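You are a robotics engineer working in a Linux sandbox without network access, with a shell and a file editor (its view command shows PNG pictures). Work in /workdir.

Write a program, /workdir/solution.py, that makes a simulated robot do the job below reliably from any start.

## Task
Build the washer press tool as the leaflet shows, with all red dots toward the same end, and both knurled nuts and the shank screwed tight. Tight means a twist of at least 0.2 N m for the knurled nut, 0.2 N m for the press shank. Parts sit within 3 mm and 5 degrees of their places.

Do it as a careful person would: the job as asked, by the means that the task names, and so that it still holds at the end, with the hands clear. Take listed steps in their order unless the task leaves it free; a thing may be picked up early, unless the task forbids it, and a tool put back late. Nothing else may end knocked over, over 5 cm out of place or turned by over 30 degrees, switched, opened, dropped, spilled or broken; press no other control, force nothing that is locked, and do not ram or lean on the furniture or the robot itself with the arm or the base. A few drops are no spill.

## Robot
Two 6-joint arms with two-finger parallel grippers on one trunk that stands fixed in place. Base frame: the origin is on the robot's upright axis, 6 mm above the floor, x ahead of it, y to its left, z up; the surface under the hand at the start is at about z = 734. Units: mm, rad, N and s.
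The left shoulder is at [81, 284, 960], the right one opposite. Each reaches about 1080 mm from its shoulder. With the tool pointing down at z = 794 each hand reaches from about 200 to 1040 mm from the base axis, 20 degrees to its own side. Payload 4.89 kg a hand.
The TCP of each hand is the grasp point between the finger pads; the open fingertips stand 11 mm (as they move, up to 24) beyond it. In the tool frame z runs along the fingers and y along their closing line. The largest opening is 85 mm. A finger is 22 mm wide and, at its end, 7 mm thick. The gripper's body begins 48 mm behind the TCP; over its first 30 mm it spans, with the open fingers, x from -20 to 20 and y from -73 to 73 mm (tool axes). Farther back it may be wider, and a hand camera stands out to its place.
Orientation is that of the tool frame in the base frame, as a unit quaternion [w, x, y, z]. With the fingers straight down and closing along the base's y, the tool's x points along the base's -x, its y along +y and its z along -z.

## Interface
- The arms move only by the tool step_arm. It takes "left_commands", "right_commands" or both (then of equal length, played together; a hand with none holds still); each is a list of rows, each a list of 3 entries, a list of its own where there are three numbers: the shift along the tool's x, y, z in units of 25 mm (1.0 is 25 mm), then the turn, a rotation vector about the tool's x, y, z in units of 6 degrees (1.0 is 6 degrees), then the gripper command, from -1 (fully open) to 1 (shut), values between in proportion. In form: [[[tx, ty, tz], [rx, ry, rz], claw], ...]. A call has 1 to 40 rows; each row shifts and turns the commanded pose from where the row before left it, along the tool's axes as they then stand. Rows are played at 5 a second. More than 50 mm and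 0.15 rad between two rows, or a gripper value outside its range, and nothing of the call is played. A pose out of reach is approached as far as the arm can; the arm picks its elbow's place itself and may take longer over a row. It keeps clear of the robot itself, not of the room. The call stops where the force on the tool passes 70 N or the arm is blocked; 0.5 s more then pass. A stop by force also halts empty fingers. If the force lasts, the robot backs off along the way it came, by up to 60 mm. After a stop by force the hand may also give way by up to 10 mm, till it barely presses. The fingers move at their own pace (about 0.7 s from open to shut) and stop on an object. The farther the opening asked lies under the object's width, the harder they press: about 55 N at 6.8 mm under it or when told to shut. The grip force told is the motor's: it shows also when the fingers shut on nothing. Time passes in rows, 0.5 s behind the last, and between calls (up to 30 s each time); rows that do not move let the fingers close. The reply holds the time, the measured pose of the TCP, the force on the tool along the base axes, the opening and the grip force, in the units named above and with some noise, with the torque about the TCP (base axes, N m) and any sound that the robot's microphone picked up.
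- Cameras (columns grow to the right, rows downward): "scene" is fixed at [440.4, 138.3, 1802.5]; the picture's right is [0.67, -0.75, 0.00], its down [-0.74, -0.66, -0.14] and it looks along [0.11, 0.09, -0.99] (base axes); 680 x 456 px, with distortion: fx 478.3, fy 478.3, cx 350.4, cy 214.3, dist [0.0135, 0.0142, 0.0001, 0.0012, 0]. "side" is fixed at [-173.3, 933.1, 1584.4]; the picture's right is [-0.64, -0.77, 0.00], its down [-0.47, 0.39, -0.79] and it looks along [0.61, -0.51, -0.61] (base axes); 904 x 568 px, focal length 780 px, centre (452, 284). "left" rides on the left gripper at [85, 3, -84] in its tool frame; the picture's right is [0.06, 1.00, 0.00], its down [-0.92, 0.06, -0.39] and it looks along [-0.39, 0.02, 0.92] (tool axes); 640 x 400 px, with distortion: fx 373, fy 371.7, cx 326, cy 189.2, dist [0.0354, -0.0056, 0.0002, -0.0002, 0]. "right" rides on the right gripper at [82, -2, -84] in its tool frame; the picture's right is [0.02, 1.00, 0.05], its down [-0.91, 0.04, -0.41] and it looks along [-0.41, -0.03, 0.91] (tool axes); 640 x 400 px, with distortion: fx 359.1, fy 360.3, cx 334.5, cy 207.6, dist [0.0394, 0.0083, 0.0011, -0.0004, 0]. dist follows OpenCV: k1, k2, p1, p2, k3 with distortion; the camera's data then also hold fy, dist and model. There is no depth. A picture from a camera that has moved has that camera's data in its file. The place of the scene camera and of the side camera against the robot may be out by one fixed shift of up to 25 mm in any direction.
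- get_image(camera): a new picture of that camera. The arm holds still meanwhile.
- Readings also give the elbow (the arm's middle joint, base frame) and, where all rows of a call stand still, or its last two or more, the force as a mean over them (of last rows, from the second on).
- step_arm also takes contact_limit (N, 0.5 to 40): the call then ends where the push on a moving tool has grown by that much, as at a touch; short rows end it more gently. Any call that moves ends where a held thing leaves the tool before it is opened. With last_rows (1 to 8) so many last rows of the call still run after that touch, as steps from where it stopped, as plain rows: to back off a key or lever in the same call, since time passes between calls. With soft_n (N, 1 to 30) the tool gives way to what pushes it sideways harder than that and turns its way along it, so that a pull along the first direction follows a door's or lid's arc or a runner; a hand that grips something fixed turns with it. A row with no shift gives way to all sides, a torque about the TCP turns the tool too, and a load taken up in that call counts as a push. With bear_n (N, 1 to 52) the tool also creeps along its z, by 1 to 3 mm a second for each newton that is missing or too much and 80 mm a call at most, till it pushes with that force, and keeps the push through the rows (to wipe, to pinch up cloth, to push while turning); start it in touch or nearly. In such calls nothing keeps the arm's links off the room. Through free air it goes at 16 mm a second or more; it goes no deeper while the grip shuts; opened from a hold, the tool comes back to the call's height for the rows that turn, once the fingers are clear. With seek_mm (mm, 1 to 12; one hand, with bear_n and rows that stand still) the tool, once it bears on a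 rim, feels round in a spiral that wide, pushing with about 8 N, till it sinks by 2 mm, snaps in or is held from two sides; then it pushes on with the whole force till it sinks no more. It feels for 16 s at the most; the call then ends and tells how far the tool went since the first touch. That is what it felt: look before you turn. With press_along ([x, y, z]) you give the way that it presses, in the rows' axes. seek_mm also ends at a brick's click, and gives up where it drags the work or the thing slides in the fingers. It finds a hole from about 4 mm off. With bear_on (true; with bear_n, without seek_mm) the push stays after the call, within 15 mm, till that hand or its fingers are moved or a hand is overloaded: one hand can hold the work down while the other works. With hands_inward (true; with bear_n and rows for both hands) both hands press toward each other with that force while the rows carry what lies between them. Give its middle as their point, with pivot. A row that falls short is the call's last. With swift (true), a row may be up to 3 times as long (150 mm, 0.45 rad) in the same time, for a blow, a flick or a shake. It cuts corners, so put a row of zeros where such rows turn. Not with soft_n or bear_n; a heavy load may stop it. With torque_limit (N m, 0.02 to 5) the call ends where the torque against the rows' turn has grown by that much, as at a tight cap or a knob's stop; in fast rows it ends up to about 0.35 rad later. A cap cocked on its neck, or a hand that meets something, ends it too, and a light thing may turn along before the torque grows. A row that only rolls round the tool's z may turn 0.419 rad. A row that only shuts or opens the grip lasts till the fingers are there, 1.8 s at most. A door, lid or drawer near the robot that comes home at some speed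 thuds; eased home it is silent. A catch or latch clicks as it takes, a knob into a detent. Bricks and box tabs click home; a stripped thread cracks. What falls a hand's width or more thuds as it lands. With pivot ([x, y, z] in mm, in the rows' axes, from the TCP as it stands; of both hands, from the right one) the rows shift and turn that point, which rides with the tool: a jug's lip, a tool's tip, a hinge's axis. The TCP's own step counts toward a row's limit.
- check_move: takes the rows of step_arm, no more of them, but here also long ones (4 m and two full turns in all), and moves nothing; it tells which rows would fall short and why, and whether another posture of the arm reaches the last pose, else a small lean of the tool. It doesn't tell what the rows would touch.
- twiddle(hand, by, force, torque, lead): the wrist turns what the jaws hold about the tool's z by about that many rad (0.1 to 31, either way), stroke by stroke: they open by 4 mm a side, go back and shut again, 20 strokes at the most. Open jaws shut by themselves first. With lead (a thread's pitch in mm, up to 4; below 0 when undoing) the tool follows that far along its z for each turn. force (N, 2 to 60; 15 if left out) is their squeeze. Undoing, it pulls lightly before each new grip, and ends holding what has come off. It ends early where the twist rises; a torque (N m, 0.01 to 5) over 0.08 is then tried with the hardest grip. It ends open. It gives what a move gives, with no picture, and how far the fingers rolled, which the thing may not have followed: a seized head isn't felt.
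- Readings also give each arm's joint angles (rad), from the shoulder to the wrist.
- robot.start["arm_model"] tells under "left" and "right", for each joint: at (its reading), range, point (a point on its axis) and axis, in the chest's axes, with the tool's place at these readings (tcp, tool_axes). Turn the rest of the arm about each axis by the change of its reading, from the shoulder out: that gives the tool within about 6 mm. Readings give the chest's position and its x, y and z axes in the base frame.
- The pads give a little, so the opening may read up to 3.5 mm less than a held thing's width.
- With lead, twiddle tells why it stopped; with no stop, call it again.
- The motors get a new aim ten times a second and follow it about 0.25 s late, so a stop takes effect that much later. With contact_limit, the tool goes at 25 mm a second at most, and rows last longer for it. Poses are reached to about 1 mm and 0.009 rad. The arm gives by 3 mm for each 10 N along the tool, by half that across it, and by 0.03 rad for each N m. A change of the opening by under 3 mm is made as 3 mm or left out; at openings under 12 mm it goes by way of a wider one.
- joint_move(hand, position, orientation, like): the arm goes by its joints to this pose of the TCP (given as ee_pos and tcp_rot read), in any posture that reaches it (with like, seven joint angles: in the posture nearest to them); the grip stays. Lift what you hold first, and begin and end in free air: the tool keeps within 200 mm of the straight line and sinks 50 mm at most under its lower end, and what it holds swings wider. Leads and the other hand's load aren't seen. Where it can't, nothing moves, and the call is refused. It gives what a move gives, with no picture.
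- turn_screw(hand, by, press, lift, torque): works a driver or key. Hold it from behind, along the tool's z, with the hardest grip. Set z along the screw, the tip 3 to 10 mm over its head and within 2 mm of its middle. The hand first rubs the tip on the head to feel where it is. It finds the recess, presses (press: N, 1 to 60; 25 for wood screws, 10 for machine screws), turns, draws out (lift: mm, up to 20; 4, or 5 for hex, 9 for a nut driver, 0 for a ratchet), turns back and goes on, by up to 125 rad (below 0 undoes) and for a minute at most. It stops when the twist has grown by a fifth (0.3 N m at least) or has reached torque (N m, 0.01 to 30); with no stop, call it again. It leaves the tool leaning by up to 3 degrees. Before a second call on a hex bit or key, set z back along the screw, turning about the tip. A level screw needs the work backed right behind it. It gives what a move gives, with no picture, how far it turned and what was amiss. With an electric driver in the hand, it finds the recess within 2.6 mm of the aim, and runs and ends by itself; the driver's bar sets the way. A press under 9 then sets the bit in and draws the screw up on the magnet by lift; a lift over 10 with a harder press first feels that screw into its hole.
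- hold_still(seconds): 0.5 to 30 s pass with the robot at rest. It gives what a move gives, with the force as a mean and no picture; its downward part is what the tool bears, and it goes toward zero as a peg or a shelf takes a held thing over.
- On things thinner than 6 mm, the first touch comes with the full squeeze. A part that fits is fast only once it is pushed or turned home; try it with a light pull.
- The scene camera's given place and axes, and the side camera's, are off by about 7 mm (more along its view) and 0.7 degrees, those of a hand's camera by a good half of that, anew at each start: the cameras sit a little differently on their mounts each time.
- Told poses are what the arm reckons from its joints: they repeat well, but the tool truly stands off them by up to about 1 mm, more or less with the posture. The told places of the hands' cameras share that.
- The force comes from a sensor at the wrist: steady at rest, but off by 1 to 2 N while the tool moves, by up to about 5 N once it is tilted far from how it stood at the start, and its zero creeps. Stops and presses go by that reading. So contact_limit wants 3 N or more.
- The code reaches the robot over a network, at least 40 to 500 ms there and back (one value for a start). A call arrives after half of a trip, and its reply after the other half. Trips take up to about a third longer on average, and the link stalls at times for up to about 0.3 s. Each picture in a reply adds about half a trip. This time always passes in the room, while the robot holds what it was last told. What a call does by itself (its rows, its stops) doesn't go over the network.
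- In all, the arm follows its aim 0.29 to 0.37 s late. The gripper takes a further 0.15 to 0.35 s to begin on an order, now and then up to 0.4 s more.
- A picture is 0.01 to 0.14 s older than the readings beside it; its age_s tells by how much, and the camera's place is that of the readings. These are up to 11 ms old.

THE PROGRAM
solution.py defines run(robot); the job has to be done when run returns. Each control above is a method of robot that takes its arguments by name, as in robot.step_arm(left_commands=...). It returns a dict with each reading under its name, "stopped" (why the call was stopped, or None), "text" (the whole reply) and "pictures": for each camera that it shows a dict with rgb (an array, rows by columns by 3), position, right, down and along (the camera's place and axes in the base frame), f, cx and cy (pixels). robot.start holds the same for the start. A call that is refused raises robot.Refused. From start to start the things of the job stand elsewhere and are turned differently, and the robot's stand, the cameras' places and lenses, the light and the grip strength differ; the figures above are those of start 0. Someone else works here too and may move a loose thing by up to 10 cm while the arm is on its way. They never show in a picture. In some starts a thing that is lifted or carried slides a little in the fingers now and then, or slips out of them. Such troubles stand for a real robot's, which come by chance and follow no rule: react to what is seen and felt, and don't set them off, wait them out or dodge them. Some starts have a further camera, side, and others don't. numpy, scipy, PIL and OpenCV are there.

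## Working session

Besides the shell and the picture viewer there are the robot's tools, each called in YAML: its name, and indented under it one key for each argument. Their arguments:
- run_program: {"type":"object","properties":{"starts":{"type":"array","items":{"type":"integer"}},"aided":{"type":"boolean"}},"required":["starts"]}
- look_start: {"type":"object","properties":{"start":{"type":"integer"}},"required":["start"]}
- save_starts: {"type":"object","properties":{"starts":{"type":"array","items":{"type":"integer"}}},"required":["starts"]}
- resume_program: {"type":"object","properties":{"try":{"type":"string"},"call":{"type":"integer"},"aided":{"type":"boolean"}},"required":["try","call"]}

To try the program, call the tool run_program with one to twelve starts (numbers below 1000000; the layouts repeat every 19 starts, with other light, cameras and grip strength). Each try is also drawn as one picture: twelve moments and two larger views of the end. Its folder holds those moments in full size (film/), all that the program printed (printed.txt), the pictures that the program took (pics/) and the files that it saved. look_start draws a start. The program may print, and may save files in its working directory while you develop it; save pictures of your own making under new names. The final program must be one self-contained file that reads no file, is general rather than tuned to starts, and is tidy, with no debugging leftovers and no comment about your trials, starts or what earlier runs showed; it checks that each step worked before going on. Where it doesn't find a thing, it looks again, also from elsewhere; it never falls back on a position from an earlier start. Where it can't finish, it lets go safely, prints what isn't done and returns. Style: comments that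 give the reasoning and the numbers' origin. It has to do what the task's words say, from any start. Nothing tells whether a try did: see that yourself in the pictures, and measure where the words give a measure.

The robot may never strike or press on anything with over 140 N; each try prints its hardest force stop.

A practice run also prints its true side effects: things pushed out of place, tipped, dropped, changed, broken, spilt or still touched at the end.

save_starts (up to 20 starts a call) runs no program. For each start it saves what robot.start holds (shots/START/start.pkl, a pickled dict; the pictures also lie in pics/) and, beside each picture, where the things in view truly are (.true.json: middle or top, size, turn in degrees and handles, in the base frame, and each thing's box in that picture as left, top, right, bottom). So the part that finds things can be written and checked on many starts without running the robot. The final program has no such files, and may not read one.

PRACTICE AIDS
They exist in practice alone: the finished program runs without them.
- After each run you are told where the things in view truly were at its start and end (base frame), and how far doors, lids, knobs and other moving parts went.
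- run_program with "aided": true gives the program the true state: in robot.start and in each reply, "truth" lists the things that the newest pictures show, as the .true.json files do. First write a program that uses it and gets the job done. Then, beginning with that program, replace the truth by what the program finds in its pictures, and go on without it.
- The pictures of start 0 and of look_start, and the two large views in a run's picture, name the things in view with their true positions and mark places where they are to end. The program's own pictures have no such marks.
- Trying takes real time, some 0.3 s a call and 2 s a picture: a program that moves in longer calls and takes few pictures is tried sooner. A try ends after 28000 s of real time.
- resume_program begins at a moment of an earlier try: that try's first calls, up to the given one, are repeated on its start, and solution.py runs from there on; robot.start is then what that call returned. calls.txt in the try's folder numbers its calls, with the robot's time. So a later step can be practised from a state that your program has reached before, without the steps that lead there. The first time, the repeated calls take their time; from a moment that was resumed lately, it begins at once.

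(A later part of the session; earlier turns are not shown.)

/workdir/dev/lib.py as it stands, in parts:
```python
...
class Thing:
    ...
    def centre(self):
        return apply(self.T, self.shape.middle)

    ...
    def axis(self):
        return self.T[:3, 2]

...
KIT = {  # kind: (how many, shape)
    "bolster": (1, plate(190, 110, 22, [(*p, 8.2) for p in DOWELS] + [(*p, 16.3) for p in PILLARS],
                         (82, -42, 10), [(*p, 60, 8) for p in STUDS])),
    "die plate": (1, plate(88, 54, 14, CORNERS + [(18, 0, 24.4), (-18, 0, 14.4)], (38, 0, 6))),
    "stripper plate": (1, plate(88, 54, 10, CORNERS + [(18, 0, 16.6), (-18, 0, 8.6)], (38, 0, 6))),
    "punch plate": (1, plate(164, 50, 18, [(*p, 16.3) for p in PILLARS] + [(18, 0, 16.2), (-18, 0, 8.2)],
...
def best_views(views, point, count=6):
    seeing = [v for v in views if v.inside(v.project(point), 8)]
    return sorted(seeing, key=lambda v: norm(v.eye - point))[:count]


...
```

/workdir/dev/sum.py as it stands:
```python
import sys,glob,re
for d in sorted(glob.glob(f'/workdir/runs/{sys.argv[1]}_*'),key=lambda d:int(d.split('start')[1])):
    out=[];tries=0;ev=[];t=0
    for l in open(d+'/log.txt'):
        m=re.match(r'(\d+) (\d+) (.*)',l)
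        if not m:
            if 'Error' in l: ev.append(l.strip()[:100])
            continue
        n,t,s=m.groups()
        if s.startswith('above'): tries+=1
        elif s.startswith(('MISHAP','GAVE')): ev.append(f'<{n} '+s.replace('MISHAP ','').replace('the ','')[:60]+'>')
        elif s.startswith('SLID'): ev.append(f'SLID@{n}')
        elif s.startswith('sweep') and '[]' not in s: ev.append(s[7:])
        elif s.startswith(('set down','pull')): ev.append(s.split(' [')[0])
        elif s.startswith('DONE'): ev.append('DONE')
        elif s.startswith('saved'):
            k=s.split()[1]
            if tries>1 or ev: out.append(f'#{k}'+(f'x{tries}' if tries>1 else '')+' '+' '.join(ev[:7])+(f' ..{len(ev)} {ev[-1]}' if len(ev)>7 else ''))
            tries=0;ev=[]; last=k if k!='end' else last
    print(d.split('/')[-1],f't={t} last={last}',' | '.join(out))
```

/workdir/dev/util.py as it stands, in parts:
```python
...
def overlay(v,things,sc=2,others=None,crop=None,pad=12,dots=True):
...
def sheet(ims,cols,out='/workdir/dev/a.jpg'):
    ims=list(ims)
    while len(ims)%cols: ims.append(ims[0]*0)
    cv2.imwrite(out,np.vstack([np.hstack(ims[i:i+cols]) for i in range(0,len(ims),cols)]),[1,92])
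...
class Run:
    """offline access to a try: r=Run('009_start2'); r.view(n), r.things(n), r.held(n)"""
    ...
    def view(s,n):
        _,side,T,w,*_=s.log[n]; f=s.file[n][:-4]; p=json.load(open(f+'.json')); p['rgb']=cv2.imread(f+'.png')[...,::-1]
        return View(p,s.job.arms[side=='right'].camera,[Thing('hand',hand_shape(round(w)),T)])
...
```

run_program:
  starts: [38,39,42,43,44,45,46,49,50,51,53,55]

```text
start 38: the program ran to its end; ended at 1672 s after 674 calls; force stops 2, the hardest at 86 N; side effects: none; picture: runs/018_start38/film.png
truly, at the start (base frame, mm): press tool bolster middle [648.0, 178.0, 765.0], turned -94.0 degrees; die plate middle [569.0, 524.0, 762.0], turned -43.0 degrees; stripper plate middle [653.0, 446.0, 760.0], turned 50.0 degrees; punch plate middle [712.0, 583.0, 763.0], turned 131.0 degrees; backing plate middle [442.0, 466.0, 754.0], turned 137.0 degrees; locating dowel middle [592.0, -17.0, 770.0], turned -148.0 degrees; small die ring middle [569.0, -4.0, 753.0], turned 141.0 degrees; strip guide middle [604.0, 401.0, 759.0], turned -43.0 degrees; guide pillar middle [795.0, 27.0, 803.0], turned 144.0 degrees; urethane spring middle [547.0, 209.0, 765.0], turned 67.0 degrees; small punch middle [732.0, -125.0, 778.0], turned 85.0 degrees; locating dowel middle [578.0, -43.0, 770.0], turned 171.0 degrees; large die ring middle [532.0, 75.0, 741.0], turned -24.0 degrees; strip guide middle [571.0, 366.0, 759.0], turned -43.0 degrees; guide pillar middle [804.0, -13.0, 803.0], turned -23.0 degrees; urethane spring middle [746.0, -34.0, 777.0], turned -145.0 degrees
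truly, at the end (base frame, mm): press tool bolster middle [648.0, 178.0, 765.0], turned -94.0 degrees; die plate middle [648.0, 178.0, 764.0], turned -94.0 degrees; stripper plate middle [648.0, 178.0, 784.0], turned -94.0 degrees; punch plate middle [648.0, 177.0, 841.0], turned -94.0 degrees; backing plate middle [648.0, 177.0, 845.0], turned -94.0 degrees; locating dowel middle [630.0, 213.0, 768.0], turned -121.0 degrees; small die ring middle [649.0, 197.0, 764.0], turned -178.0 degrees; strip guide middle [628.0, 180.0, 775.0], turned -94.0 degrees; guide pillar middle [643.0, 112.0, 795.0], turned 157.0 degrees; urethane spring middle [644.0, 112.0, 787.0], turned 52.0 degrees; small punch middle [649.0, 196.0, 813.0], turned 156.0 degrees; locating dowel middle [666.0, 142.0, 768.0], turned -173.0 degrees; large die ring middle [647.0, 160.0, 764.0], turned -10.0 degrees; strip guide middle [669.0, 176.0, 775.0], turned -94.0 degrees; guide pillar middle [652.0, 244.0, 795.0], turned -4.0 degrees; urethane spring middle [652.0, 244.0, 787.0], turned -149.0 degrees
done []

start 39: the program ran to its end; ended at 1709 s after 710 calls; force stops 0; side effects: none; picture: runs/018_start39/film.png
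truly, at the start (base frame, mm): press tool bolster middle [802.0, 0.0, 776.0], turned -72.0 degrees; die plate middle [798.0, 336.0, 771.0], turned -54.0 degrees; stripper plate middle [749.0, 234.0, 769.0], turned -120.0 degrees; punch plate middle [878.0, 259.0, 778.0], turned -105.0 degrees; backing plate middle [728.0, 419.0, 765.0], turned 105.0 degrees; locating dowel middle [682.0, -235.0, 781.0], turned -103.0 degrees; small die ring middle [630.0, -64.0, 752.0], turned -152.0 degrees; strip guide middle [689.0, 274.0, 768.0], turned -120.0 degrees; guide pillar middle [906.0, -247.0, 814.0], turned 33.0 degrees; urethane spring middle [783.0, -217.0, 788.0], turned 148.0 degrees; small punch middle [839.0, -413.0, 789.0], turned 93.0 degrees; locating dowel middle [684.0, -288.0, 781.0], turned -178.0 degrees; large die ring middle [941.0, -235.0, 764.0], turned 173.0 degrees; strip guide middle [645.0, 300.0, 768.0], turned -120.0 degrees; guide pillar middle [891.0, -296.0, 814.0], turned -37.0 degrees; urethane spring middle [819.0, -319.0, 788.0], turned 8.0 degrees
truly, at the end (base frame, mm): press tool bolster middle [802.0, 0.0, 776.0], turned -72.0 degrees; die plate middle [802.0, 0.0, 774.0], turned -72.0 degrees; stripper plate middle [803.0, -1.0, 795.0], turned -72.0 degrees; punch plate middle [803.0, 0.0, 851.0], turned -73.0 degrees; backing plate middle [802.0, 0.0, 856.0], turned -73.0 degrees; locating dowel middle [772.0, 26.0, 779.0], turned -75.0 degrees; small die ring middle [797.0, 17.0, 774.0], turned -150.0 degrees; strip guide middle [783.0, -7.0, 786.0], turned 108.0 degrees; guide pillar middle [783.0, 63.0, 806.0], turned 69.0 degrees; urethane spring middle [783.0, 63.0, 798.0], turned 134.0 degrees; small punch middle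 [797.0, 17.0, 824.0], turned -150.0 degrees; locating dowel middle [833.0, -26.0, 779.0], turned -160.0 degrees; large die ring middle [808.0, -18.0, 774.0], turned -172.0 degrees; strip guide middle [822.0, 6.0, 786.0], turned 108.0 degrees; guide pillar middle [822.0, -64.0, 806.0], turned -21.0 degrees; urethane spring middle [822.0, -64.0, 798.0], turned 6.0 degrees
done []

start 42: the program ran to its end; ended at 1950 s after 756 calls; force stops 0; side effects: none; picture: runs/018_start42/film.png
truly, at the start (base frame, mm): press tool bolster middle [740.0, 65.0, 762.0], turned -57.0 degrees; die plate middle [711.0, 315.0, 757.0], turned -109.0 degrees; stripper plate middle [701.0, 422.0, 755.0], turned 169.0 degrees; punch plate middle [595.0, 535.0, 753.0], turned 177.0 degrees; backing plate middle [567.0, 130.0, 739.0], turned 93.0 degrees; locating dowel middle [645.0, -128.0, 767.0], turned 127.0 degrees; small die ring middle [918.0, -83.0, 738.0], turned 88.0 degrees; strip guide middle [625.0, 316.0, 754.0], turned -86.0 degrees; guide pillar middle [823.0, -110.0, 800.0], turned 60.0 degrees; urethane spring middle [938.0, -214.0, 761.0], turned -34.0 degrees; small punch middle [795.0, -257.0, 775.0], turned 78.0 degrees; locating dowel middle [622.0, -199.0, 767.0], turned 91.0 degrees; large die ring middle [592.0, -35.0, 738.0], turned -169.0 degrees; strip guide middle [574.0, 312.0, 754.0], turned -86.0 degrees; guide pillar middle [860.0, -167.0, 800.0], turned -87.0 degrees; urethane spring middle [790.0, -197.0, 774.0], turned -62.0 degrees
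truly, at the end (base frame, mm): press tool bolster middle [740.0, 64.0, 762.0], turned -58.0 degrees; die plate middle [740.0, 64.0, 760.0], turned -58.0 degrees; stripper plate middle [739.0, 64.0, 781.0], turned -58.0 degrees; punch plate middle [739.0, 64.0, 837.0], turned -59.0 degrees; backing plate middle [739.0, 64.0, 842.0], turned -59.0 degrees; locating dowel middle [704.0, 82.0, 765.0], turned 140.0 degrees; small die ring middle [730.0, 80.0, 760.0], turned 125.0 degrees; strip guide middle [722.0, 53.0, 772.0], turned -58.0 degrees; guide pillar middle [705.0, 121.0, 791.0], turned 78.0 degrees; urethane spring middle [705.0, 121.0, 784.0], turned -23.0 degrees; small punch middle [730.0, 80.0, 810.0], turned 17.0 degrees; locating dowel middle [775.0, 47.0, 765.0], turned 115.0 degrees; large die ring middle [749.0, 49.0, 760.0], turned -164.0 degrees; strip guide middle [757.0, 76.0, 772.0], turned -58.0 degrees; guide pillar middle [774.0, 8.0, 792.0], turned -80.0 degrees; urethane spring middle [774.0, 8.0, 784.0], turned -64.0 degrees
done []

start 43: the program ran to its end; ended at 1628 s after 684 calls; force stops 0; side effects: none; picture: runs/018_start43/film.png
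truly, at the start (base frame, mm): press tool bolster middle [755.0, -32.0, 773.0], turned -83.0 degrees; die plate middle [767.0, 340.0, 769.0], turned -34.0 degrees; stripper plate middle [770.0, 228.0, 767.0], turned -94.0 degrees; punch plate middle [897.0, 330.0, 775.0], turned 56.0 degrees; backing plate middle [589.0, 378.0, 751.0], turned -92.0 degrees; locating dowel middle [566.0, -197.0, 777.0], turned -147.0 degrees; small die ring middle [572.0, -438.0, 750.0], turned -177.0 degrees; strip guide middle [700.0, 238.0, 766.0], turned -94.0 degrees; guide pillar middle [777.0, -194.0, 808.0], turned -164.0 degrees; urethane spring middle [641.0, -398.0, 772.0], turned -53.0 degrees; small punch middle [683.0, -357.0, 785.0], turned 61.0 degrees; locating dowel middle [572.0, -228.0, 777.0], turned 164.0 degrees; large die ring middle [605.0, -294.0, 761.0], turned 82.0 degrees; strip guide middle [650.0, 241.0, 766.0], turned -94.0 degrees; guide pillar middle [779.0, -276.0, 808.0], turned 29.0 degrees; urethane spring middle [693.0, -280.0, 784.0], turned -102.0 degrees
truly, at the end (base frame, mm): press tool bolster middle [755.0, -32.0, 773.0], turned -84.0 degrees; die plate middle [756.0, -32.0, 771.0], turned -84.0 degrees; stripper plate middle [756.0, -32.0, 790.0], turned -84.0 degrees; punch plate middle [755.0, -32.0, 843.0], turned -85.0 degrees; backing plate middle [756.0, -32.0, 847.0], turned -84.0 degrees; locating dowel middle [778.0, -61.0, 775.0], turned -132.0 degrees; small die ring middle [754.0, -14.0, 771.0], turned -155.0 degrees; strip guide middle [775.0, -30.0, 782.0], turned -84.0 degrees; guide pillar middle [749.0, 30.0, 800.0], turned -151.0 degrees; urethane spring middle [749.0, 30.0, 793.0], turned -57.0 degrees; small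 punch middle [754.0, -14.0, 817.0], turned 162.0 degrees; locating dowel middle [733.0, -2.0, 775.0], turned -179.0 degrees; large die ring middle [757.0, -49.0, 771.0], turned 86.0 degrees; strip guide middle [736.0, -34.0, 782.0], turned -84.0 degrees; guide pillar middle [762.0, -93.0, 800.0], turned 51.0 degrees; urethane spring middle [762.0, -93.0, 793.0], turned -115.0 degrees
done []

start 44: the program ran to its end; ended at 1003 s after 344 calls; force stops 0; side effects: none; picture: runs/018_start44/film.png
truly, at the start (base frame, mm): press tool bolster middle [694.0, -106.0, 771.0], turned -77.0 degrees; die plate middle [738.0, 210.0, 766.0], turned -12.0 degrees; stripper plate middle [738.0, 97.0, 764.0], turned -94.0 degrees; punch plate middle [872.0, 75.0, 770.0], turned 87.0 degrees; backing plate middle [634.0, 222.0, 759.0], turned -117.0 degrees; locating dowel middle [540.0, -273.0, 775.0], turned 40.0 degrees; small die ring middle [634.0, -321.0, 759.0], turned -26.0 degrees; strip guide middle [668.0, 108.0, 763.0], turned -119.0 degrees; guide pillar middle [725.0, -354.0, 808.0], turned -12.0 degrees; urethane spring middle [778.0, -447.0, 770.0], turned 75.0 degrees; small punch middle [609.0, -500.0, 784.0], turned 136.0 degrees; locating dowel middle [498.0, -332.0, 775.0], turned 179.0 degrees; large die ring middle [534.0, -243.0, 746.0], turned 151.0 degrees; strip guide middle [619.0, 111.0, 763.0], turned -94.0 degrees; guide pillar middle [710.0, -416.0, 808.0], turned 147.0 degrees; urethane spring middle [634.0, -385.0, 783.0], turned 141.0 degrees
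truly, at the end (base frame, mm): press tool bolster middle [694.0, -106.0, 771.0], turned -77.0 degrees; die plate middle [738.0, 210.0, 766.0], turned -12.0 degrees; stripper plate middle [738.0, 97.0, 764.0], turned -94.0 degrees; punch plate middle [872.0, 75.0, 770.0], turned 87.0 degrees; backing plate middle [634.0, 222.0, 759.0], turned -117.0 degrees; locating dowel middle [722.0, -135.0, 773.0], turned 54.0 degrees; small die ring middle [634.0, -321.0, 759.0], turned -26.0 degrees; strip guide middle [668.0, 108.0, 763.0], turned -119.0 degrees; guide pillar middle [725.0, -354.0, 808.0], turned -12.0 degrees; urethane spring middle [778.0, -447.0, 770.0], turned 75.0 degrees; small punch middle [609.0, -500.0, 784.0], turned 136.0 degrees; locating dowel middle [498.0, -332.0, 775.0], turned 179.0 degrees; large die ring middle [534.0, -243.0, 746.0], turned 151.0 degrees; strip guide middle [619.0, 111.0, 763.0], turned -94.0 degrees; guide pillar middle [710.0, -416.0, 808.0], turned 147.0 degrees; urethane spring middle [634.0, -385.0, 783.0], turned 141.0 degrees
gave up the fingers can't get at the dowel

start 45: the program ran to its end; ended at 1627 s after 690 calls; force stops 0; side effects: none; picture: runs/018_start45/film.png
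truly, at the start (base frame, mm): press tool bolster middle [774.0, 107.0, 776.0], turned -90.0 degrees; die plate middle [761.0, 290.0, 772.0], turned 167.0 degrees; stripper plate middle [761.0, 395.0, 770.0], turned 106.0 degrees; punch plate middle [872.0, 320.0, 779.0], turned 76.0 degrees; backing plate middle [571.0, 373.0, 753.0], turned -86.0 degrees; locating dowel middle [640.0, -158.0, 780.0], turned -154.0 degrees; small die ring middle [797.0, -353.0, 752.0], turned -166.0 degrees; strip guide middle [690.0, 304.0, 769.0], turned -97.0 degrees; guide pillar middle [860.0, -160.0, 813.0], turned -75.0 degrees; urethane spring middle [873.0, 129.0, 775.0], turned 160.0 degrees; small punch middle [782.0, -278.0, 789.0], turned 29.0 degrees; locating dowel middle [660.0, -205.0, 780.0], turned 69.0 degrees; large die ring middle [659.0, -364.0, 752.0], turned 31.0 degrees; strip guide middle [640.0, 319.0, 769.0], turned 106.0 degrees; guide pillar middle [866.0, -195.0, 813.0], turned -172.0 degrees; urethane spring middle [773.0, -196.0, 788.0], turned 98.0 degrees
truly, at the end (base frame, mm): press tool bolster middle [773.0, 107.0, 776.0], turned -103.0 degrees; die plate middle [773.0, 107.0, 774.0], turned -103.0 degrees; stripper plate middle [774.0, 107.0, 795.0], turned -103.0 degrees; punch plate middle [774.0, 107.0, 851.0], turned -104.0 degrees; backing plate middle [773.0, 107.0, 856.0], turned -104.0 degrees; locating dowel middle [761.0, 145.0, 778.0], turned -137.0 degrees; small die ring middle [777.0, 125.0, 774.0], turned -175.0 degrees; strip guide middle [754.0, 112.0, 786.0], turned 77.0 degrees; guide pillar middle [758.0, 43.0, 805.0], turned -119.0 degrees; urethane spring middle [758.0, 43.0, 798.0], turned 135.0 degrees;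 small punch middle [778.0, 125.0, 824.0], turned 100.0 degrees; locating dowel middle [786.0, 69.0, 778.0], turned 76.0 degrees; large die ring middle [769.0, 89.0, 774.0], turned 79.0 degrees; strip guide middle [794.0, 102.0, 786.0], turned 77.0 degrees; guide pillar middle [789.0, 171.0, 805.0], turned -148.0 degrees; urethane spring middle [789.0, 171.0, 798.0], turned 74.0 degrees
done []

start 46: the program ran to its end; ended at 1909 s after 746 calls; force stops 0; side effects: none; picture: runs/018_start46/film.png
truly, at the start (base frame, mm): press tool bolster middle [885.0, 30.0, 778.0], turned -85.0 degrees; die plate middle [852.0, 413.0, 774.0], turned -85.0 degrees; stripper plate middle [877.0, 290.0, 772.0], turned -100.0 degrees; punch plate middle [971.0, 434.0, 781.0], turned 171.0 degrees; backing plate middle [700.0, 149.0, 754.0], turned -149.0 degrees; locating dowel middle [720.0, -184.0, 782.0], turned 44.0 degrees; small die ring middle [935.0, -380.0, 753.0], turned -4.0 degrees; strip guide middle [790.0, 294.0, 771.0], turned -85.0 degrees; guide pillar middle [918.0, -170.0, 815.0], turned 47.0 degrees; urethane spring middle [742.0, -73.0, 777.0], turned 152.0 degrees; small punch middle [860.0, -296.0, 790.0], turned -95.0 degrees; locating dowel middle [728.0, -236.0, 782.0], turned 37.0 degrees; large die ring middle [698.0, -236.0, 766.0], turned 95.0 degrees; strip guide middle [738.0, 290.0, 771.0], turned -85.0 degrees; guide pillar middle [913.0, -206.0, 815.0], turned -123.0 degrees; urethane spring middle [841.0, -227.0, 789.0], turned 93.0 degrees
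truly, at the end (base frame, mm): press tool bolster middle [851.0, 41.0, 778.0], turned -97.0 degrees; die plate middle [851.0, 41.0, 776.0], turned -97.0 degrees; stripper plate middle [851.0, 41.0, 797.0], turned -97.0 degrees; punch plate middle [851.0, 41.0, 853.0], turned -98.0 degrees; backing plate middle [850.0, 41.0, 858.0], turned -99.0 degrees; locating dowel middle [867.0, 4.0, 780.0], turned 46.0 degrees; small die ring middle [853.0, 59.0, 776.0], turned 6.0 degrees; strip guide middle [830.0, 43.0, 787.0], turned -97.0 degrees; guide pillar middle [860.0, 106.0, 807.0], turned 69.0 degrees; urethane spring middle [842.0, -25.0, 800.0], turned -156.0 degrees; small punch middle [853.0, 59.0, 826.0], turned -6.0 degrees; locating dowel middle [834.0, 77.0, 780.0], turned 61.0 degrees; large die ring middle [849.0, 22.0, 776.0], turned 68.0 degrees; strip guide middle [871.0, 38.0, 787.0], turned -97.0 degrees; guide pillar middle [842.0, -25.0, 807.0], turned -164.0 degrees; urethane spring middle [860.0, 106.0, 800.0], turned 35.0 degrees
done []

start 49: the program ran to its end; ended at 1265 s after 554 calls; force stops 0; side effects: none; picture: runs/018_start49/film.png
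truly, at the start (base frame, mm): press tool bolster middle [662.0, -76.0, 781.0], turned -106.0 degrees; die plate middle [667.0, 223.0, 775.0], turned -105.0 degrees; stripper plate middle [640.0, 119.0, 773.0], turned -105.0 degrees; punch plate middle [821.0, 195.0, 777.0], turned -94.0 degrees; backing plate middle [535.0, -22.0, 758.0], turned 24.0 degrees; locating dowel middle [479.0, -364.0, 786.0], turned -142.0 degrees; small die ring middle [686.0, -263.0, 757.0], turned -57.0 degrees; strip guide middle [574.0, 130.0, 772.0], turned 90.0 degrees; guide pillar middle [704.0, -357.0, 819.0], turned 100.0 degrees; urethane spring middle [837.0, -42.0, 780.0], turned 129.0 degrees; small punch middle [612.0, -518.0, 794.0], turned -113.0 degrees; locating dowel middle [465.0, -397.0, 786.0], turned 107.0 degrees; large die ring middle [811.0, -512.0, 757.0], turned 99.0 degrees; strip guide middle [529.0, 137.0, 772.0], turned -90.0 degrees; guide pillar middle [706.0, -421.0, 819.0], turned -65.0 degrees; urethane spring middle [657.0, -412.0, 793.0], turned -91.0 degrees
truly, at the end (base frame, mm): press tool bolster middle [671.0, -128.0, 781.0], turned 176.0 degrees; die plate middle [670.0, -128.0, 779.0], turned 176.0 degrees; stripper plate middle [670.0, -128.0, 800.0], turned 176.0 degrees; punch plate middle [821.0, 195.0, 777.0], turned -95.0 degrees; backing plate middle [535.0, -22.0, 758.0], turned 24.0 degrees; locating dowel middle [635.0, -146.0, 784.0], turned 162.0 degrees; small die ring middle [689.0, -129.0, 779.0], turned -148.0 degrees; strip guide middle [672.0, -107.0, 791.0], turned -4.0 degrees; guide pillar middle [704.0, -357.0, 819.0], turned 100.0 degrees; urethane spring middle [837.0, -42.0, 780.0], turned 129.0 degrees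; small punch middle [612.0, -518.0, 794.0], turned -113.0 degrees; locating dowel middle [706.0, -109.0, 784.0], turned 73.0 degrees; large die ring middle [652.0, -127.0, 779.0], turned 24.0 degrees; strip guide middle [669.0, -149.0, 791.0], turned 176.0 degrees; guide pillar middle [706.0, -421.0, 819.0], turned -65.0 degrees; urethane spring middle [657.0, -412.0, 793.0], turned -91.0 degrees
gave up the bolster is no longer in sight

start 50: the program ran to its end; ended at 1452 s after 566 calls; force stops 0; side effects: none; picture: runs/018_start50/film.png
truly, at the start (base frame, mm): press tool bolster middle [712.0, 147.0, 765.0], turned -70.0 degrees; die plate middle [696.0, 478.0, 763.0], turned -82.0 degrees; stripper plate middle [711.0, 362.0, 762.0], turned -82.0 degrees; punch plate middle [869.0, 494.0, 763.0], turned -108.0 degrees; backing plate middle [571.0, 216.0, 744.0], turned 31.0 degrees; locating dowel middle [619.0, -66.0, 769.0], turned -111.0 degrees; small die ring middle [566.0, -34.0, 743.0], turned -178.0 degrees; strip guide middle [640.0, 358.0, 761.0], turned -82.0 degrees; guide pillar middle [789.0, -40.0, 799.0], turned 104.0 degrees; urethane spring middle [625.0, -310.0, 764.0], turned 111.0 degrees; small punch middle [773.0, -217.0, 777.0], turned 99.0 degrees; locating dowel middle [634.0, -138.0, 769.0], turned -135.0 degrees; large die ring middle [607.0, 126.0, 743.0], turned 82.0 degrees; strip guide middle [589.0, 351.0, 761.0], turned -82.0 degrees; guide pillar middle [807.0, -90.0, 799.0], turned -19.0 degrees; urethane spring middle [761.0, -125.0, 776.0], turned 106.0 degrees
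truly, at the end (base frame, mm): press tool bolster middle [737.0, 100.0, 765.0], turned -169.0 degrees; die plate middle [737.0, 100.0, 763.0], turned -169.0 degrees; stripper plate middle [737.0, 100.0, 782.0], turned -169.0 degrees; punch plate middle [869.0, 494.0, 763.0], turned -108.0 degrees; backing plate middle [571.0, 216.0, 744.0], turned 31.0 degrees; locating dowel middle [711.0, 75.0, 767.0], turned 161.0 degrees; small die ring middle [754.0, 103.0, 763.0], turned 76.0 degrees; strip guide middle [734.0, 118.0, 774.0], turned -169.0 degrees; guide pillar middle [789.0, -40.0, 799.0], turned 104.0 degrees; urethane spring middle [625.0, -310.0, 764.0], turned 111.0 degrees; small punch middle [773.0, -217.0, 777.0], turned 99.0 degrees; locating dowel middle [764.0, 124.0, 767.0], turned 146.0 degrees; large die ring middle [721.0, 96.0, 763.0], turned -34.0 degrees; strip guide middle [741.0, 81.0, 774.0], turned -169.0 degrees; guide pillar middle [807.0, -90.0, 799.0], turned -19.0 degrees; urethane spring middle [761.0, -125.0, 776.0], turned 106.0 degrees
gave up the bolster is no longer in sight

start 51: the program ran to its end; ended at 2124 s after 893 calls; force stops 0; side effects: none; picture: runs/018_start51/film.png
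truly, at the start (base frame, mm): press tool bolster middle [773.0, 30.0, 765.0], turned -93.0 degrees; die plate middle [779.0, 374.0, 762.0], turned -85.0 degrees; stripper plate middle [766.0, 268.0, 760.0], turned -97.0 degrees; punch plate middle [854.0, 320.0, 768.0], turned 88.0 degrees; backing plate middle [704.0, 452.0, 751.0], turned 152.0 degrees; locating dowel middle [644.0, -181.0, 769.0], turned 106.0 degrees; small die ring middle [630.0, -30.0, 743.0], turned -87.0 degrees; strip guide middle [695.0, 282.0, 759.0], turned -97.0 degrees; guide pillar middle [855.0, -165.0, 799.0], turned 131.0 degrees; urethane spring middle [580.0, -22.0, 764.0], turned -167.0 degrees; small punch middle [745.0, -325.0, 776.0], turned 61.0 degrees; locating dowel middle [638.0, -220.0, 769.0], turned -83.0 degrees; large die ring middle [574.0, -257.0, 743.0], turned 56.0 degrees; strip guide middle [644.0, 289.0, 759.0], turned -97.0 degrees; guide pillar middle [836.0, -265.0, 799.0], turned -91.0 degrees; urethane spring middle [786.0, -224.0, 775.0], turned 139.0 degrees
truly, at the end (base frame, mm): press tool bolster middle [772.0, 30.0, 765.0], turned -94.0 degrees; die plate middle [772.0, 30.0, 763.0], turned -94.0 degrees; stripper plate middle [772.0, 30.0, 782.0], turned -94.0 degrees; punch plate middle [772.0, 30.0, 833.0], turned -94.0 degrees; backing plate middle [772.0, 30.0, 837.0], turned -95.0 degrees; locating dowel middle [756.0, 62.0, 767.0], turned 122.0 degrees; small die ring middle [773.0, 47.0, 763.0], turned -59.0 degrees; strip guide middle [754.0, 31.0, 773.0], turned 86.0 degrees; guide pillar middle [768.0, -29.0, 791.0], turned 133.0 degrees; urethane spring middle [768.0, -29.0, 785.0], turned -161.0 degrees; small punch middle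 [773.0, 47.0, 808.0], turned 148.0 degrees; locating dowel middle [789.0, -2.0, 767.0], turned -68.0 degrees; large die ring middle [771.0, 14.0, 763.0], turned 93.0 degrees; strip guide middle [791.0, 29.0, 773.0], turned 86.0 degrees; guide pillar middle [776.0, 90.0, 791.0], turned -70.0 degrees; urethane spring middle [777.0, 90.0, 785.0], turned -148.0 degrees
done []

start 53: the program ran to its end; ended at 1704 s after 712 calls; force stops 1, the hardest at 70 N; side effects: none; picture: runs/018_start53/film.png
truly, at the start (base frame, mm): press tool bolster middle [716.0, -28.0, 765.0], turned -89.0 degrees; die plate middle [772.0, 203.0, 763.0], turned 32.0 degrees; stripper plate middle [724.0, 322.0, 761.0], turned 46.0 degrees; punch plate middle [911.0, 241.0, 756.0], turned 100.0 degrees; backing plate middle [612.0, 343.0, 755.0], turned 109.0 degrees; locating dowel middle [547.0, -240.0, 769.0], turned -117.0 degrees; small die ring middle [462.0, -305.0, 742.0], turned 15.0 degrees; strip guide middle [694.0, 201.0, 760.0], turned -82.0 degrees; guide pillar middle [748.0, -279.0, 800.0], turned 41.0 degrees; urethane spring middle [750.0, -220.0, 764.0], turned 128.0 degrees; small punch middle [632.0, -415.0, 776.0], turned -110.0 degrees; locating dowel middle [532.0, -294.0, 769.0], turned -10.0 degrees; large die ring middle [499.0, -128.0, 742.0], turned -78.0 degrees; strip guide middle [646.0, 195.0, 760.0], turned -82.0 degrees; guide pillar middle [725.0, -353.0, 800.0], turned 112.0 degrees; urethane spring middle [675.0, -343.0, 775.0], turned 179.0 degrees
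truly, at the end (base frame, mm): press tool bolster middle [715.0, -29.0, 765.0], turned -90.0 degrees; die plate middle [714.0, -29.0, 763.0], turned -90.0 degrees; stripper plate middle [715.0, -29.0, 782.0], turned -90.0 degrees; punch plate middle [715.0, -29.0, 835.0], turned -91.0 degrees; backing plate middle [714.0, -29.0, 839.0], turned -92.0 degrees; locating dowel middle [695.0, 3.0, 767.0], turned -110.0 degrees; small die ring middle [714.0, -11.0, 763.0], turned 67.0 degrees; strip guide middle [695.0, -29.0, 774.0], turned -90.0 degrees; guide pillar middle [714.0, -91.0, 792.0], turned 63.0 degrees; urethane spring middle [715.0, 33.0, 785.0], turned 97.0 degrees; small punch middle [715.0, -12.0, 809.0], turned -8.0 degrees; locating dowel middle [734.0, -61.0, 767.0], turned 11.0 degrees; large die ring middle [714.0, -46.0, 763.0], turned -101.0 degrees; strip guide middle [734.0, -29.0, 774.0], turned -90.0 degrees; guide pillar middle [715.0, 33.0, 792.0], turned 141.0 degrees; urethane spring middle [714.0, -91.0, 785.0], turned 169.0 degrees
done []

start 55: the program ran to its end; ended at 1795 s after 810 calls; force stops 2, the hardest at 70 N; side effects: none; picture: runs/018_start55/film.png
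truly, at the start (base frame, mm): press tool bolster middle [859.0, -46.0, 777.0], turned -65.0 degrees; die plate middle [878.0, 282.0, 772.0], turned -84.0 degrees; stripper plate middle [891.0, 164.0, 770.0], turned -84.0 degrees; punch plate middle [1038.0, 316.0, 773.0], turned 116.0 degrees; backing plate middle [710.0, -21.0, 753.0], turned -142.0 degrees; locating dowel middle [686.0, -229.0, 781.0], turned -11.0 degrees; small die ring middle [686.0, -144.0, 752.0], turned 28.0 degrees; strip guide middle [824.0, 162.0, 769.0], turned -84.0 degrees; guide pillar middle [911.0, -281.0, 814.0], turned 31.0 degrees; urethane spring middle [719.0, -196.0, 776.0], turned -103.0 degrees; small punch middle [813.0, -436.0, 789.0], turned 99.0 degrees; locating dowel middle [689.0, -292.0, 781.0], turned -98.0 degrees; large die ring middle [622.0, -412.0, 752.0], turned 40.0 degrees; strip guide middle [777.0, 158.0, 769.0], turned -84.0 degrees; guide pillar middle [903.0, -316.0, 814.0], turned 166.0 degrees; urethane spring middle [834.0, -359.0, 788.0], turned -30.0 degrees
truly, at the end (base frame, mm): press tool bolster middle [848.0, -50.0, 777.0], turned -56.0 degrees; die plate middle [847.0, -50.0, 775.0], turned -56.0 degrees; stripper plate middle [848.0, -50.0, 796.0], turned -56.0 degrees; punch plate middle [848.0, -49.0, 852.0], turned -57.0 degrees; backing plate middle [848.0, -50.0, 856.0], turned -59.0 degrees; locating dowel middle [811.0, -33.0, 779.0], turned -7.0 degrees; small die ring middle [837.0, -34.0, 775.0], turned 78.0 degrees; strip guide middle [831.0, -61.0, 786.0], turned -56.0 degrees; guide pillar middle [811.0, 6.0, 806.0], turned 124.0 degrees; urethane spring middle [884.0, -105.0, 799.0], turned -98.0 degrees; small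 punch middle [838.0, -34.0, 824.0], turned 55.0 degrees; locating dowel middle [884.0, -66.0, 779.0], turned -83.0 degrees; large die ring middle [858.0, -65.0, 775.0], turned 77.0 degrees; strip guide middle [865.0, -38.0, 786.0], turned -56.0 degrees; guide pillar middle [884.0, -105.0, 806.0], turned -169.0 degrees; urethane spring middle [811.0, 6.0, 799.0], turned -6.0 degrees
done []
```

```bash
cd /workdir; python3 dev/sum.py 018
```

```text
018_start38 t=1672 last=18 #9 set down nut | #18 SLID@631 set down shank | #end DONE
018_start39 t=1709 last=18 #s missing ['pillar socket'] | #3 set down pillar | #18 set down shank <644 shank is no longer where it was> set down shank | #end DONE
018_start42 t=1950 last=18 #9 <378 fingers met something beside nut> set down nut | #12 SLID@515 | #18 SLID@680 set down shank <693 shank has moved> <698 shank is no longer where it was> | #end DONE
018_start43 t=1628 last=18 #9 set down nut | #18 SLID@627 set down shank <637 shank is no longer where it was> | #end DONE
018_start44 t=1003 last=0 #s missing ['shank', 'pillar socket'] | #end <130 fingers can't get at dowel> <144 fingers can't get at dowel> <175 fingers can't get at dowel> <187 fingers can't get at dowel> <207 fingers can't get at dowel> <219 fingers can't get at dowel> <266 fingers can't get at dowel> ..13 <343 GAVE UP fingers can't get at dowel>
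018_start45 t=1626 last=18 #18 set down shank set down shank | #end DONE
018_start46 t=1909 last=18 #0 pull | #9 set down nut | #18 set down shank <700 shank sits askew in fingers> set down shank | #end DONE
018_start49 t=1265 last=7 #end <377 bolster is no longer in sight> <393 bolster is no longer in sight> <409 bolster is no longer in sight> <425 bolster is no longer in sight> <441 bolster is no longer in sight> <457 bolster is no longer in sight> <473 bolster is no longer in sight> ..13 <553 GAVE UP bolster is no longer in sight>
018_start50 t=1452 last=7 #end <389 bolster is no longer in sight> <405 bolster is no longer in sight> <421 bolster is no longer in sight> <437 bolster is no longer in sight> <453 bolster is no longer in sight> <469 bolster is no longer in sight> <485 bolster is no longer in sight> ..13 <565 GAVE UP bolster is no longer in sight>
018_start51 t=2124 last=18 #2x3 SLID@193 SLID@208 | #3 <229 large ring has moved> <234 large ring is no longer where it was> | #9 set down nut | #15x9 <724 large punch did not go into its seat> set down large punch <737 large punch is no longer where it was> | #18 SLID@847 set down shank | #end DONE
018_start53 t=1704 last=18 #9 set down nut | #14 <544 punch plate is no longer where it was> | #18 set down shank | #end DONE
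018_start55 t=1795 last=18 #0 pull | #8 <337 nut has moved> <342 nut is no longer where it was> set down nut | #9 set down pillar set down nut | #14 set down punch plate | #17x4  | #18 set down shank | #end DONE
```

```bash
cd /workdir; for s in 49 50; do sed -n '/saved 7 /,$p' runs/018_start$s/log.txt | sed -n '/above/,$p' | cut -c1-170 | head -22; done; for d in runs/018_start*; do echo "== $d"; awk '/# twiddle/{match($0,/fingers rolled.*/); printf "%s | ", substr($0,RSTART+16,60); f=1} /tighten/{printf "%s ",$4} / bolster \[/{if(f){print "   ->", $(NF-1), $NF; f=0}}' $d/log.txt | sed 's/stopped: the twist at the wrist rose to th/TQ/; s/strokes: /s/g' | cut -c1-200; done
```

```text
327 663 above [-0.26  0.23 12.44] entry 8.31 [ 0.1  0.7 -1. ]
330 671 caught True [ -0.4   1.1 -11. ]
334 742   # twiddle {'hand': 'left', 'by': 31, 'lead': 1.25, 'torque': 0.15} | fingers rolled: 16.057 strokes: 6
334 742 twiddled [0.   0.63 4.14] [-0.22 -0.01] 34.0 7.45
336 818   # twiddle {'hand': 'left', 'by': 31, 'lead': 1.25, 'torque': 0.15} | fingers rolled: 15.691 strokes: 7
336 818 twiddled [0.28 1.26 2.04] [0.07 0.55] 32.8 4.25
338 841   # twiddle {'hand': 'left', 'by': 31, 'lead': 1.25, 'torque': 0.15} | fingers rolled: 0.0 strokes: 2 stopped: the twist at the wrist rose to the torque asked for
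338 841 twiddled [0.81 0.29 2.05] [0.27 0.63] 32.8 1.13
342 848 tighten 0.17
343 849 tighten 0.01
344 850 tighten 0.05
345 852 tighten 0.19
346 853 tighten 0.22
347 854 tighten 0.16
348 856 tighten 0.23
349 857 tighten 0.04
350 858 tighten 0.01
351 860 tighten 0.01
352 861 tighten -0.06
353 862 tighten 0.12
354 864 tighten 0.22
355 865 tighten 0.1
337 742 above [ 0.44 -0.02 11.66] entry 7.52 [ 0.5 -0.1  0.1]
340 751 caught True [-1.7 -1.  -3.9]
343 820   # twiddle {'hand': 'right', 'by': 31, 'lead': 1.25, 'torque': 0.15} | fingers rolled: 16.057 strokes: 6
343 820 twiddled [ 0.21 -1.31  4.06] [-0.29 -0.3 ] 31.3 7.36
345 887   # twiddle {'hand': 'right', 'by': 31, 'lead': 1.25, 'torque': 0.15} | fingers rolled: 15.708 strokes: 6
345 887 twiddled [ 2.02 -1.94  1.46] [-0.32 -0.05] 31.3 4.16
347 970   # twiddle {'hand': 'right', 'by': 31, 'lead': 1.25, 'torque': 0.15} | fingers rolled: 13.561 strokes: 8
347 970 twiddled [ 0.45 -1.65  1.06] [-0.25  0.16] 31.3 1.04
349 987   # twiddle {'hand': 'right', 'by': 31, 'lead': 1.25, 'torque': 0.15} | fingers rolled: 0.471 strokes: 2 stopped: the twist at the wrist rose to the torque asked 
349 987 twiddled [ 0.46 -1.73  0.26] [-0.29  0.32] 31.3 -1.66
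353 994 tighten 0.11
354 995 tighten 0.19
355 997 tighten 0.2
356 998 tighten 0.14
357 1000 tighten 0.15
358 1001 tighten 0.11
359 1002 tighten 0.14
360 1004 tighten 0.14
361 1005 tighten 0.16
362 1007 tighten 0.13
363 1008 tighten 0.13
364 1010 tighten 0.14
== runs/018_start38
16.232 s6 | 13.893 s7 TQ | 0.31    -> -0.07 0.67
16.232 s6 | 14.347 s7 TQ | 0.15 0.04 0.41    -> 0.01 0.8
16.057 s6 | 11.641 s6 TQ | 0.36    -> -0.01 0.74
== runs/018_start39
16.057 s6 | 15.708 s6 | 3.159 s4 TQe | 0.03 0.03 0.11 0.19 0.22 0.33    -> -0.04 0.78
16.057 s6 | 15.708 s6 | 2.234 s3 TQe | 0.24 0.15 0.29 0.29 0.22 0.3 0.37    -> -0.06 0.82
16.057 s6 | 5.323 s4 TQe | 0.21 0.44    -> 0.07 0.74
== runs/018_start42
16.057 s6 | 15.708 s6 | 5.323 s4 TQe | 0.18 0.22 0.2 0.21 0.14 0.13 0.13 0.1 0.06 0.09 0.05 0.03 0.0 -0.08 0.15 0.16 0.19 0.21 0.27    -> -0.2 0.78
16.232 s6 | 15.708 s6 | 5.323 s4 TQe | 0.14 0.22 0.22 0.19 0.14 0.14 0.14 0.13 0.1 0.08 0.04 0.03 0.02 -0.04 0.09 0.12 0.22 0.25    -> -0.15 0.82
16.232 s6 | 3.979 s4 TQe | 0.27 0.21 0.22 0.18 0.15 0.06 0.1 0.14 0.23    -> 0.02 0.75
== runs/018_start43
16.057 s6 | 14.731 s7 TQ | 0.19 0.27 0.34    -> -0.19 0.79
16.057 s6 | 14.731 s7 TQ | 0.24 0.28 0.31    -> -0.15 0.8
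16.232 s6 | 4.852 s4 TQe | 0.34    -> -0.32 0.75
== runs/018_start44
== runs/018_start45
16.232 s6 | 11.118 s6 TQ | 0.12 0.2 0.2 0.35    -> -3.6 0.73
16.057 s6 | 11.118 s6 TQ | 0.23 0.3 0.25 0.18 0.23 0.38    -> -6.51 0.74
16.232 s6 | 5.288 s4 TQe | 0.17 0.41    -> -2.48 0.74
== runs/018_start46
16.232 s6 | 15.708 s6 | 2.234 s3 TQe | 0.2 0.18 0.23 0.22 0.25 0.33    -> -1.06 0.75
16.057 s6 | 15.708 s6 | 3.246 s4 TQe | 0.23 0.32    -> 0.26 0.79
16.232 s6 | 9.634 s6 TQe | 0.26 0.49    -> -0.62 0.69
== runs/018_start49
16.057 s6 | 15.691 s7 | 0.0 s2 TQe t | 0.17 0.01 0.05 0.19 0.22 0.16 0.23 0.04 0.01 0.01 -0.06 0.12 0.22 0.1 0.37    -> -0.75 0.12
== runs/018_start50
16.057 s6 | 15.708 s6 | 13.561 s8 | 0.471 s2 TQe | 0.11 0.19 0.2 0.14 0.15 0.11 0.14 0.14 0.16 0.13 0.13 0.14 0.14 0.21 0.32    -> 1.48 0.12
== runs/018_start51
16.232 s6 | 15.708 s6 | 3.578 s4 TQe | 0.18 0.18 0.19 0.15 0.24 0.17 0.19 0.24 0.21    -> -0.07 0.72
16.232 s6 | 15.708 s6 | 3.176 s4 TQe | 0.22 0.21 0.24 0.26 0.21 0.22 0.22 0.17 0.2    -> 0.02 0.75
16.232 s6 | 11.659 s6 TQ | 0.19 0.37    -> -0.09 0.59
== runs/018_start53
16.232 s6 | 15.708 s6 | 0.768 s2 TQe | 0.04 0.28 0.34    -> -0.61 0.78
16.057 s6 | 15.708 s6 | 0.681 s2 TQe | 0.2 0.0 0.0 0.16 0.12 0.13 0.26 0.37    -> -0.36 0.81
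16.057 s6 | 11.606 s6 TQ | 0.16 0.38    -> -0.02 0.8
== runs/018_start55
16.232 s6 | 11.606 s6 TQ | 0.23 0.26 0.26 0.33    -> 0.02 0.79
16.057 s6 | 11.606 s6 TQ | 0.31    -> 0.1 0.78
1.798 s2 | 16.493 s8 TQ | 0.29 0.65    -> -0.0 0.72
```

```bash
cd /workdir && head -45 runs/018_start44/log.txt | cut -c1-150
```

```text
89 140 bolster [-0.09 -0.07  0.68] 0.28 0.59
89 140 found dowel [ 540.22 -272.97  775.52] [-0.  0.  1.] 0.51
89 140 found pillar socket [ 711.27 -415.94  764.94] [-0.  0.  1.] 0.5
89 140 found dowel [741.19 144.28 750.49] [ 1.   -0.07 -0.05] 0.49
89 140 sweep: missing ['shank', 'pillar socket']
89 140 saved s cpu 161.15 wall min 7.65
94 181 measure dowel [-0.3   0.09  0.26] [0.53]
94 181 take dowel right cost 0.01 at [ 539.92 -272.89  775.78] tilt 0.0 lean 0.0
97 184 last look [ 0.   -0.05  0.07] 0.47
99 190 gripped -0.37 [-0.6  0.  -0.1]
100 190 load [-0.62 -0.06 51.51] [-0.4   0.13  0.  ] 0.27
103 196 load now [-0.02 -0.01  1.01] -0.08 0.29
103 196 bolster [-0.04  0.07 -0.72] -0.25 0.76
106 200 above [-0.47 -0.17 16.19] entry 12.41 [ 0.2 -0.3  0.3]
107 203 touch [0.03 0.24 9.49]
108 205 pushed [0.14 0.22 4.79] [-0.03  0.09] [-1.5  1.  12.1]
113 212 touch [0.16 0.2  4.49]
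114 215 pushed [0.05 0.13 2.19] [0.32 0.12] [-1.   0.7 12.1]
117 219 end [-0.03  0.14  2.09] [0.3 0.8 0.1]
122 230 press [-0.24  0.08  1.78]
123 232 pressed [ 0.06 -0.32 -0.32] [-3.3 -1.6 52. ]
130 244 bolster [0.12 0.09 0.36] 0.0 0.71
130 244 measure dowel [-0.54 -0.03 -0.9 ] [0.5  0.5  0.34 0.39 0.39]
130 244 SEATED dowel [-0.54 -0.03 -0.9 ] [-0.  0. -0.] 0.5
130 244 saved 0 cpu 163.11 wall min 8.84
130 244 MISHAP the fingers can't get at the dowel
144 280 bolster [-0.41 -0.55 -1.54] 0.14 0.77
144 280 measure stripper plate [ 0.03  0.08 -0.19] [0.88]
144 280 measure die plate [ 0.25  0.09 -0.27] [0.8]
144 280 measure backing plate [ 0.2   0.25 -0.09] [0.75]
144 280 measure punch plate [-0.07 -0.07  0.08] [0.76]
144 280 measure strip guide [ 0.14  0.15 -0.48] [0.73]
144 280 measure strip guide [ 0.24  0.05 -0.99] [0.74]
144 280 found dowel [906.61 -37.39 745.89] [-0.05 -0.99  0.11] 0.52
144 280 searched near [741.19 144.28 750.49] missing ['shank']
144 280 MISHAP the fingers can't get at the dowel
157 336 measure punch plate [0.48 0.59 1.41] [0.63]
157 336 measure nut [ 0.29 -0.05 -0.03] [0.69 0.44 0.69 0.44 0.31 0.3  0.28 0.31 0.35]
157 336 searched near [906.61 -37.39 745.89] missing ['dowel', 'shank']
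166 384 close look [735.11  74.61 768.23] ['dowel', 'shank']
175 410 found dowel [ 911.26 -158.56  741.66] [ 0.03 -1.    0.  ] 0.49
175 410 close look [ 906.11 -109.89  739.6 ] ['shank']
175 410 MISHAP the fingers can't get at the dowel
187 439 bolster [0.1  1.26 0.58] -0.21 0.74
187 439 measure nut [ 0.52  0.02 -0.25] [0.69 0.46 0.69 0.46 0.32 0.32 0.33 0.34 0.37]
```

```bash
cd /workdir; cat > dev/q.py <<'E'
from util import *
r=Run('018_start44','s')
for t in r.W.things: print(t.kind,t.centre.round(),t.axis.round(1), t.shape.size.round() if t.kind not in KIT else '')
print(r.W.doubts, r.W.rails)
ns=[n for n in r.log if 40<n<=89]
V={n:r.view(n) for n in ns}
p=np.array([498,-332,775.])
b=[n for n in ns if V[n] in best_views(list(V.values()),p)]
print(b)
ims=[]
for n in b[:4]:
    im=overlay(V[n],r.W.things,1.1)[::-1,::-1].copy(); cv2.putText(im,str(n),(5,20),0,.6,(0,0,255),2); ims.append(im)
sheet(ims,2)
E
cd dev && OMP_NUM_THREADS=1 timeout 200 python3 q.py
```

```text
bolster [ 695. -106.  771.] [-0. -0.  1.] 
leaflet [1050. -223.  860.] [0.4 0.  0.9] [160. 452. 330.]
board [ 607. -402.  746.] [0. 0. 1.] [294. 230.  12.]
board [725. 160. 746.] [0. 0. 1.] [282. 230.  12.]
stripper plate [738.  98. 763.] [0. 0. 1.] 
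die plate [738. 211. 765.] [0. 0. 1.] 
backing plate [634. 222. 758.] [ 0. -0.  1.] 
punch plate [873.  76. 769.] [ 0.4 -0.   0.9] 
spring [ 635. -385.  783.] [-0. -0.  1.] 
spring [ 778. -447.  771.] [-0.  0.  1.] 
large ring [ 535. -243.  747.] [-0. -0.  1.] 
small ring [ 635. -321.  759.] [-0.  0.  1.] 
nut [ 711. -283.  747.] [-0.  0.  1.] 
large socket [ 692. -494.  764.] [0. 0. 1.] 
small punch [ 609. -500.  784.] [-0.  0.  1.] 
small socket [ 622. -477.  763.] [-0.  0.  1.] 
large punch [ 519. -515.  771.] [0. 0. 1.] 
nut [ 834. -110.  747.] [ 0. -0.  1.] 
dowel socket [ 522. -296.  759.] [0. 0. 1.] 
dowel socket [ 510. -346.  759.] [-0. -0.  1.] 
dowel [ 540. -273.  776.] [-0.  0.  1.] 
pillar socket [ 711. -416.  765.] [-0.  0.  1.] 
pillar [ 710. -416.  809.] [-0.  0.  1.] 
strip guide [669. 108. 762.] [-0.  0.  1.] 
strip guide [619. 112. 763.] [-0. -0.  1.] 
pillar [653. 275. 741.] [ 1.  -0.1 -0. ] 
dowel [741. 144. 750.] [ 1.  -0.1 -0.1] 
[array([ 420.67, -423.61,  739.6 ]), array([ 722.17, -351.61,  752.01]), array([987.67, 417.89, 739.6 ]), array([ 906.67, -108.61,  739.6 ]), array([906.67, -14.11, 739.6 ]), array([753.67, 206.39, 772.59])] [array([668.63, 107.92, 758.3 ]), array([618.87, 111.79, 758.62])]
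[42, 52, 54, 64]
```

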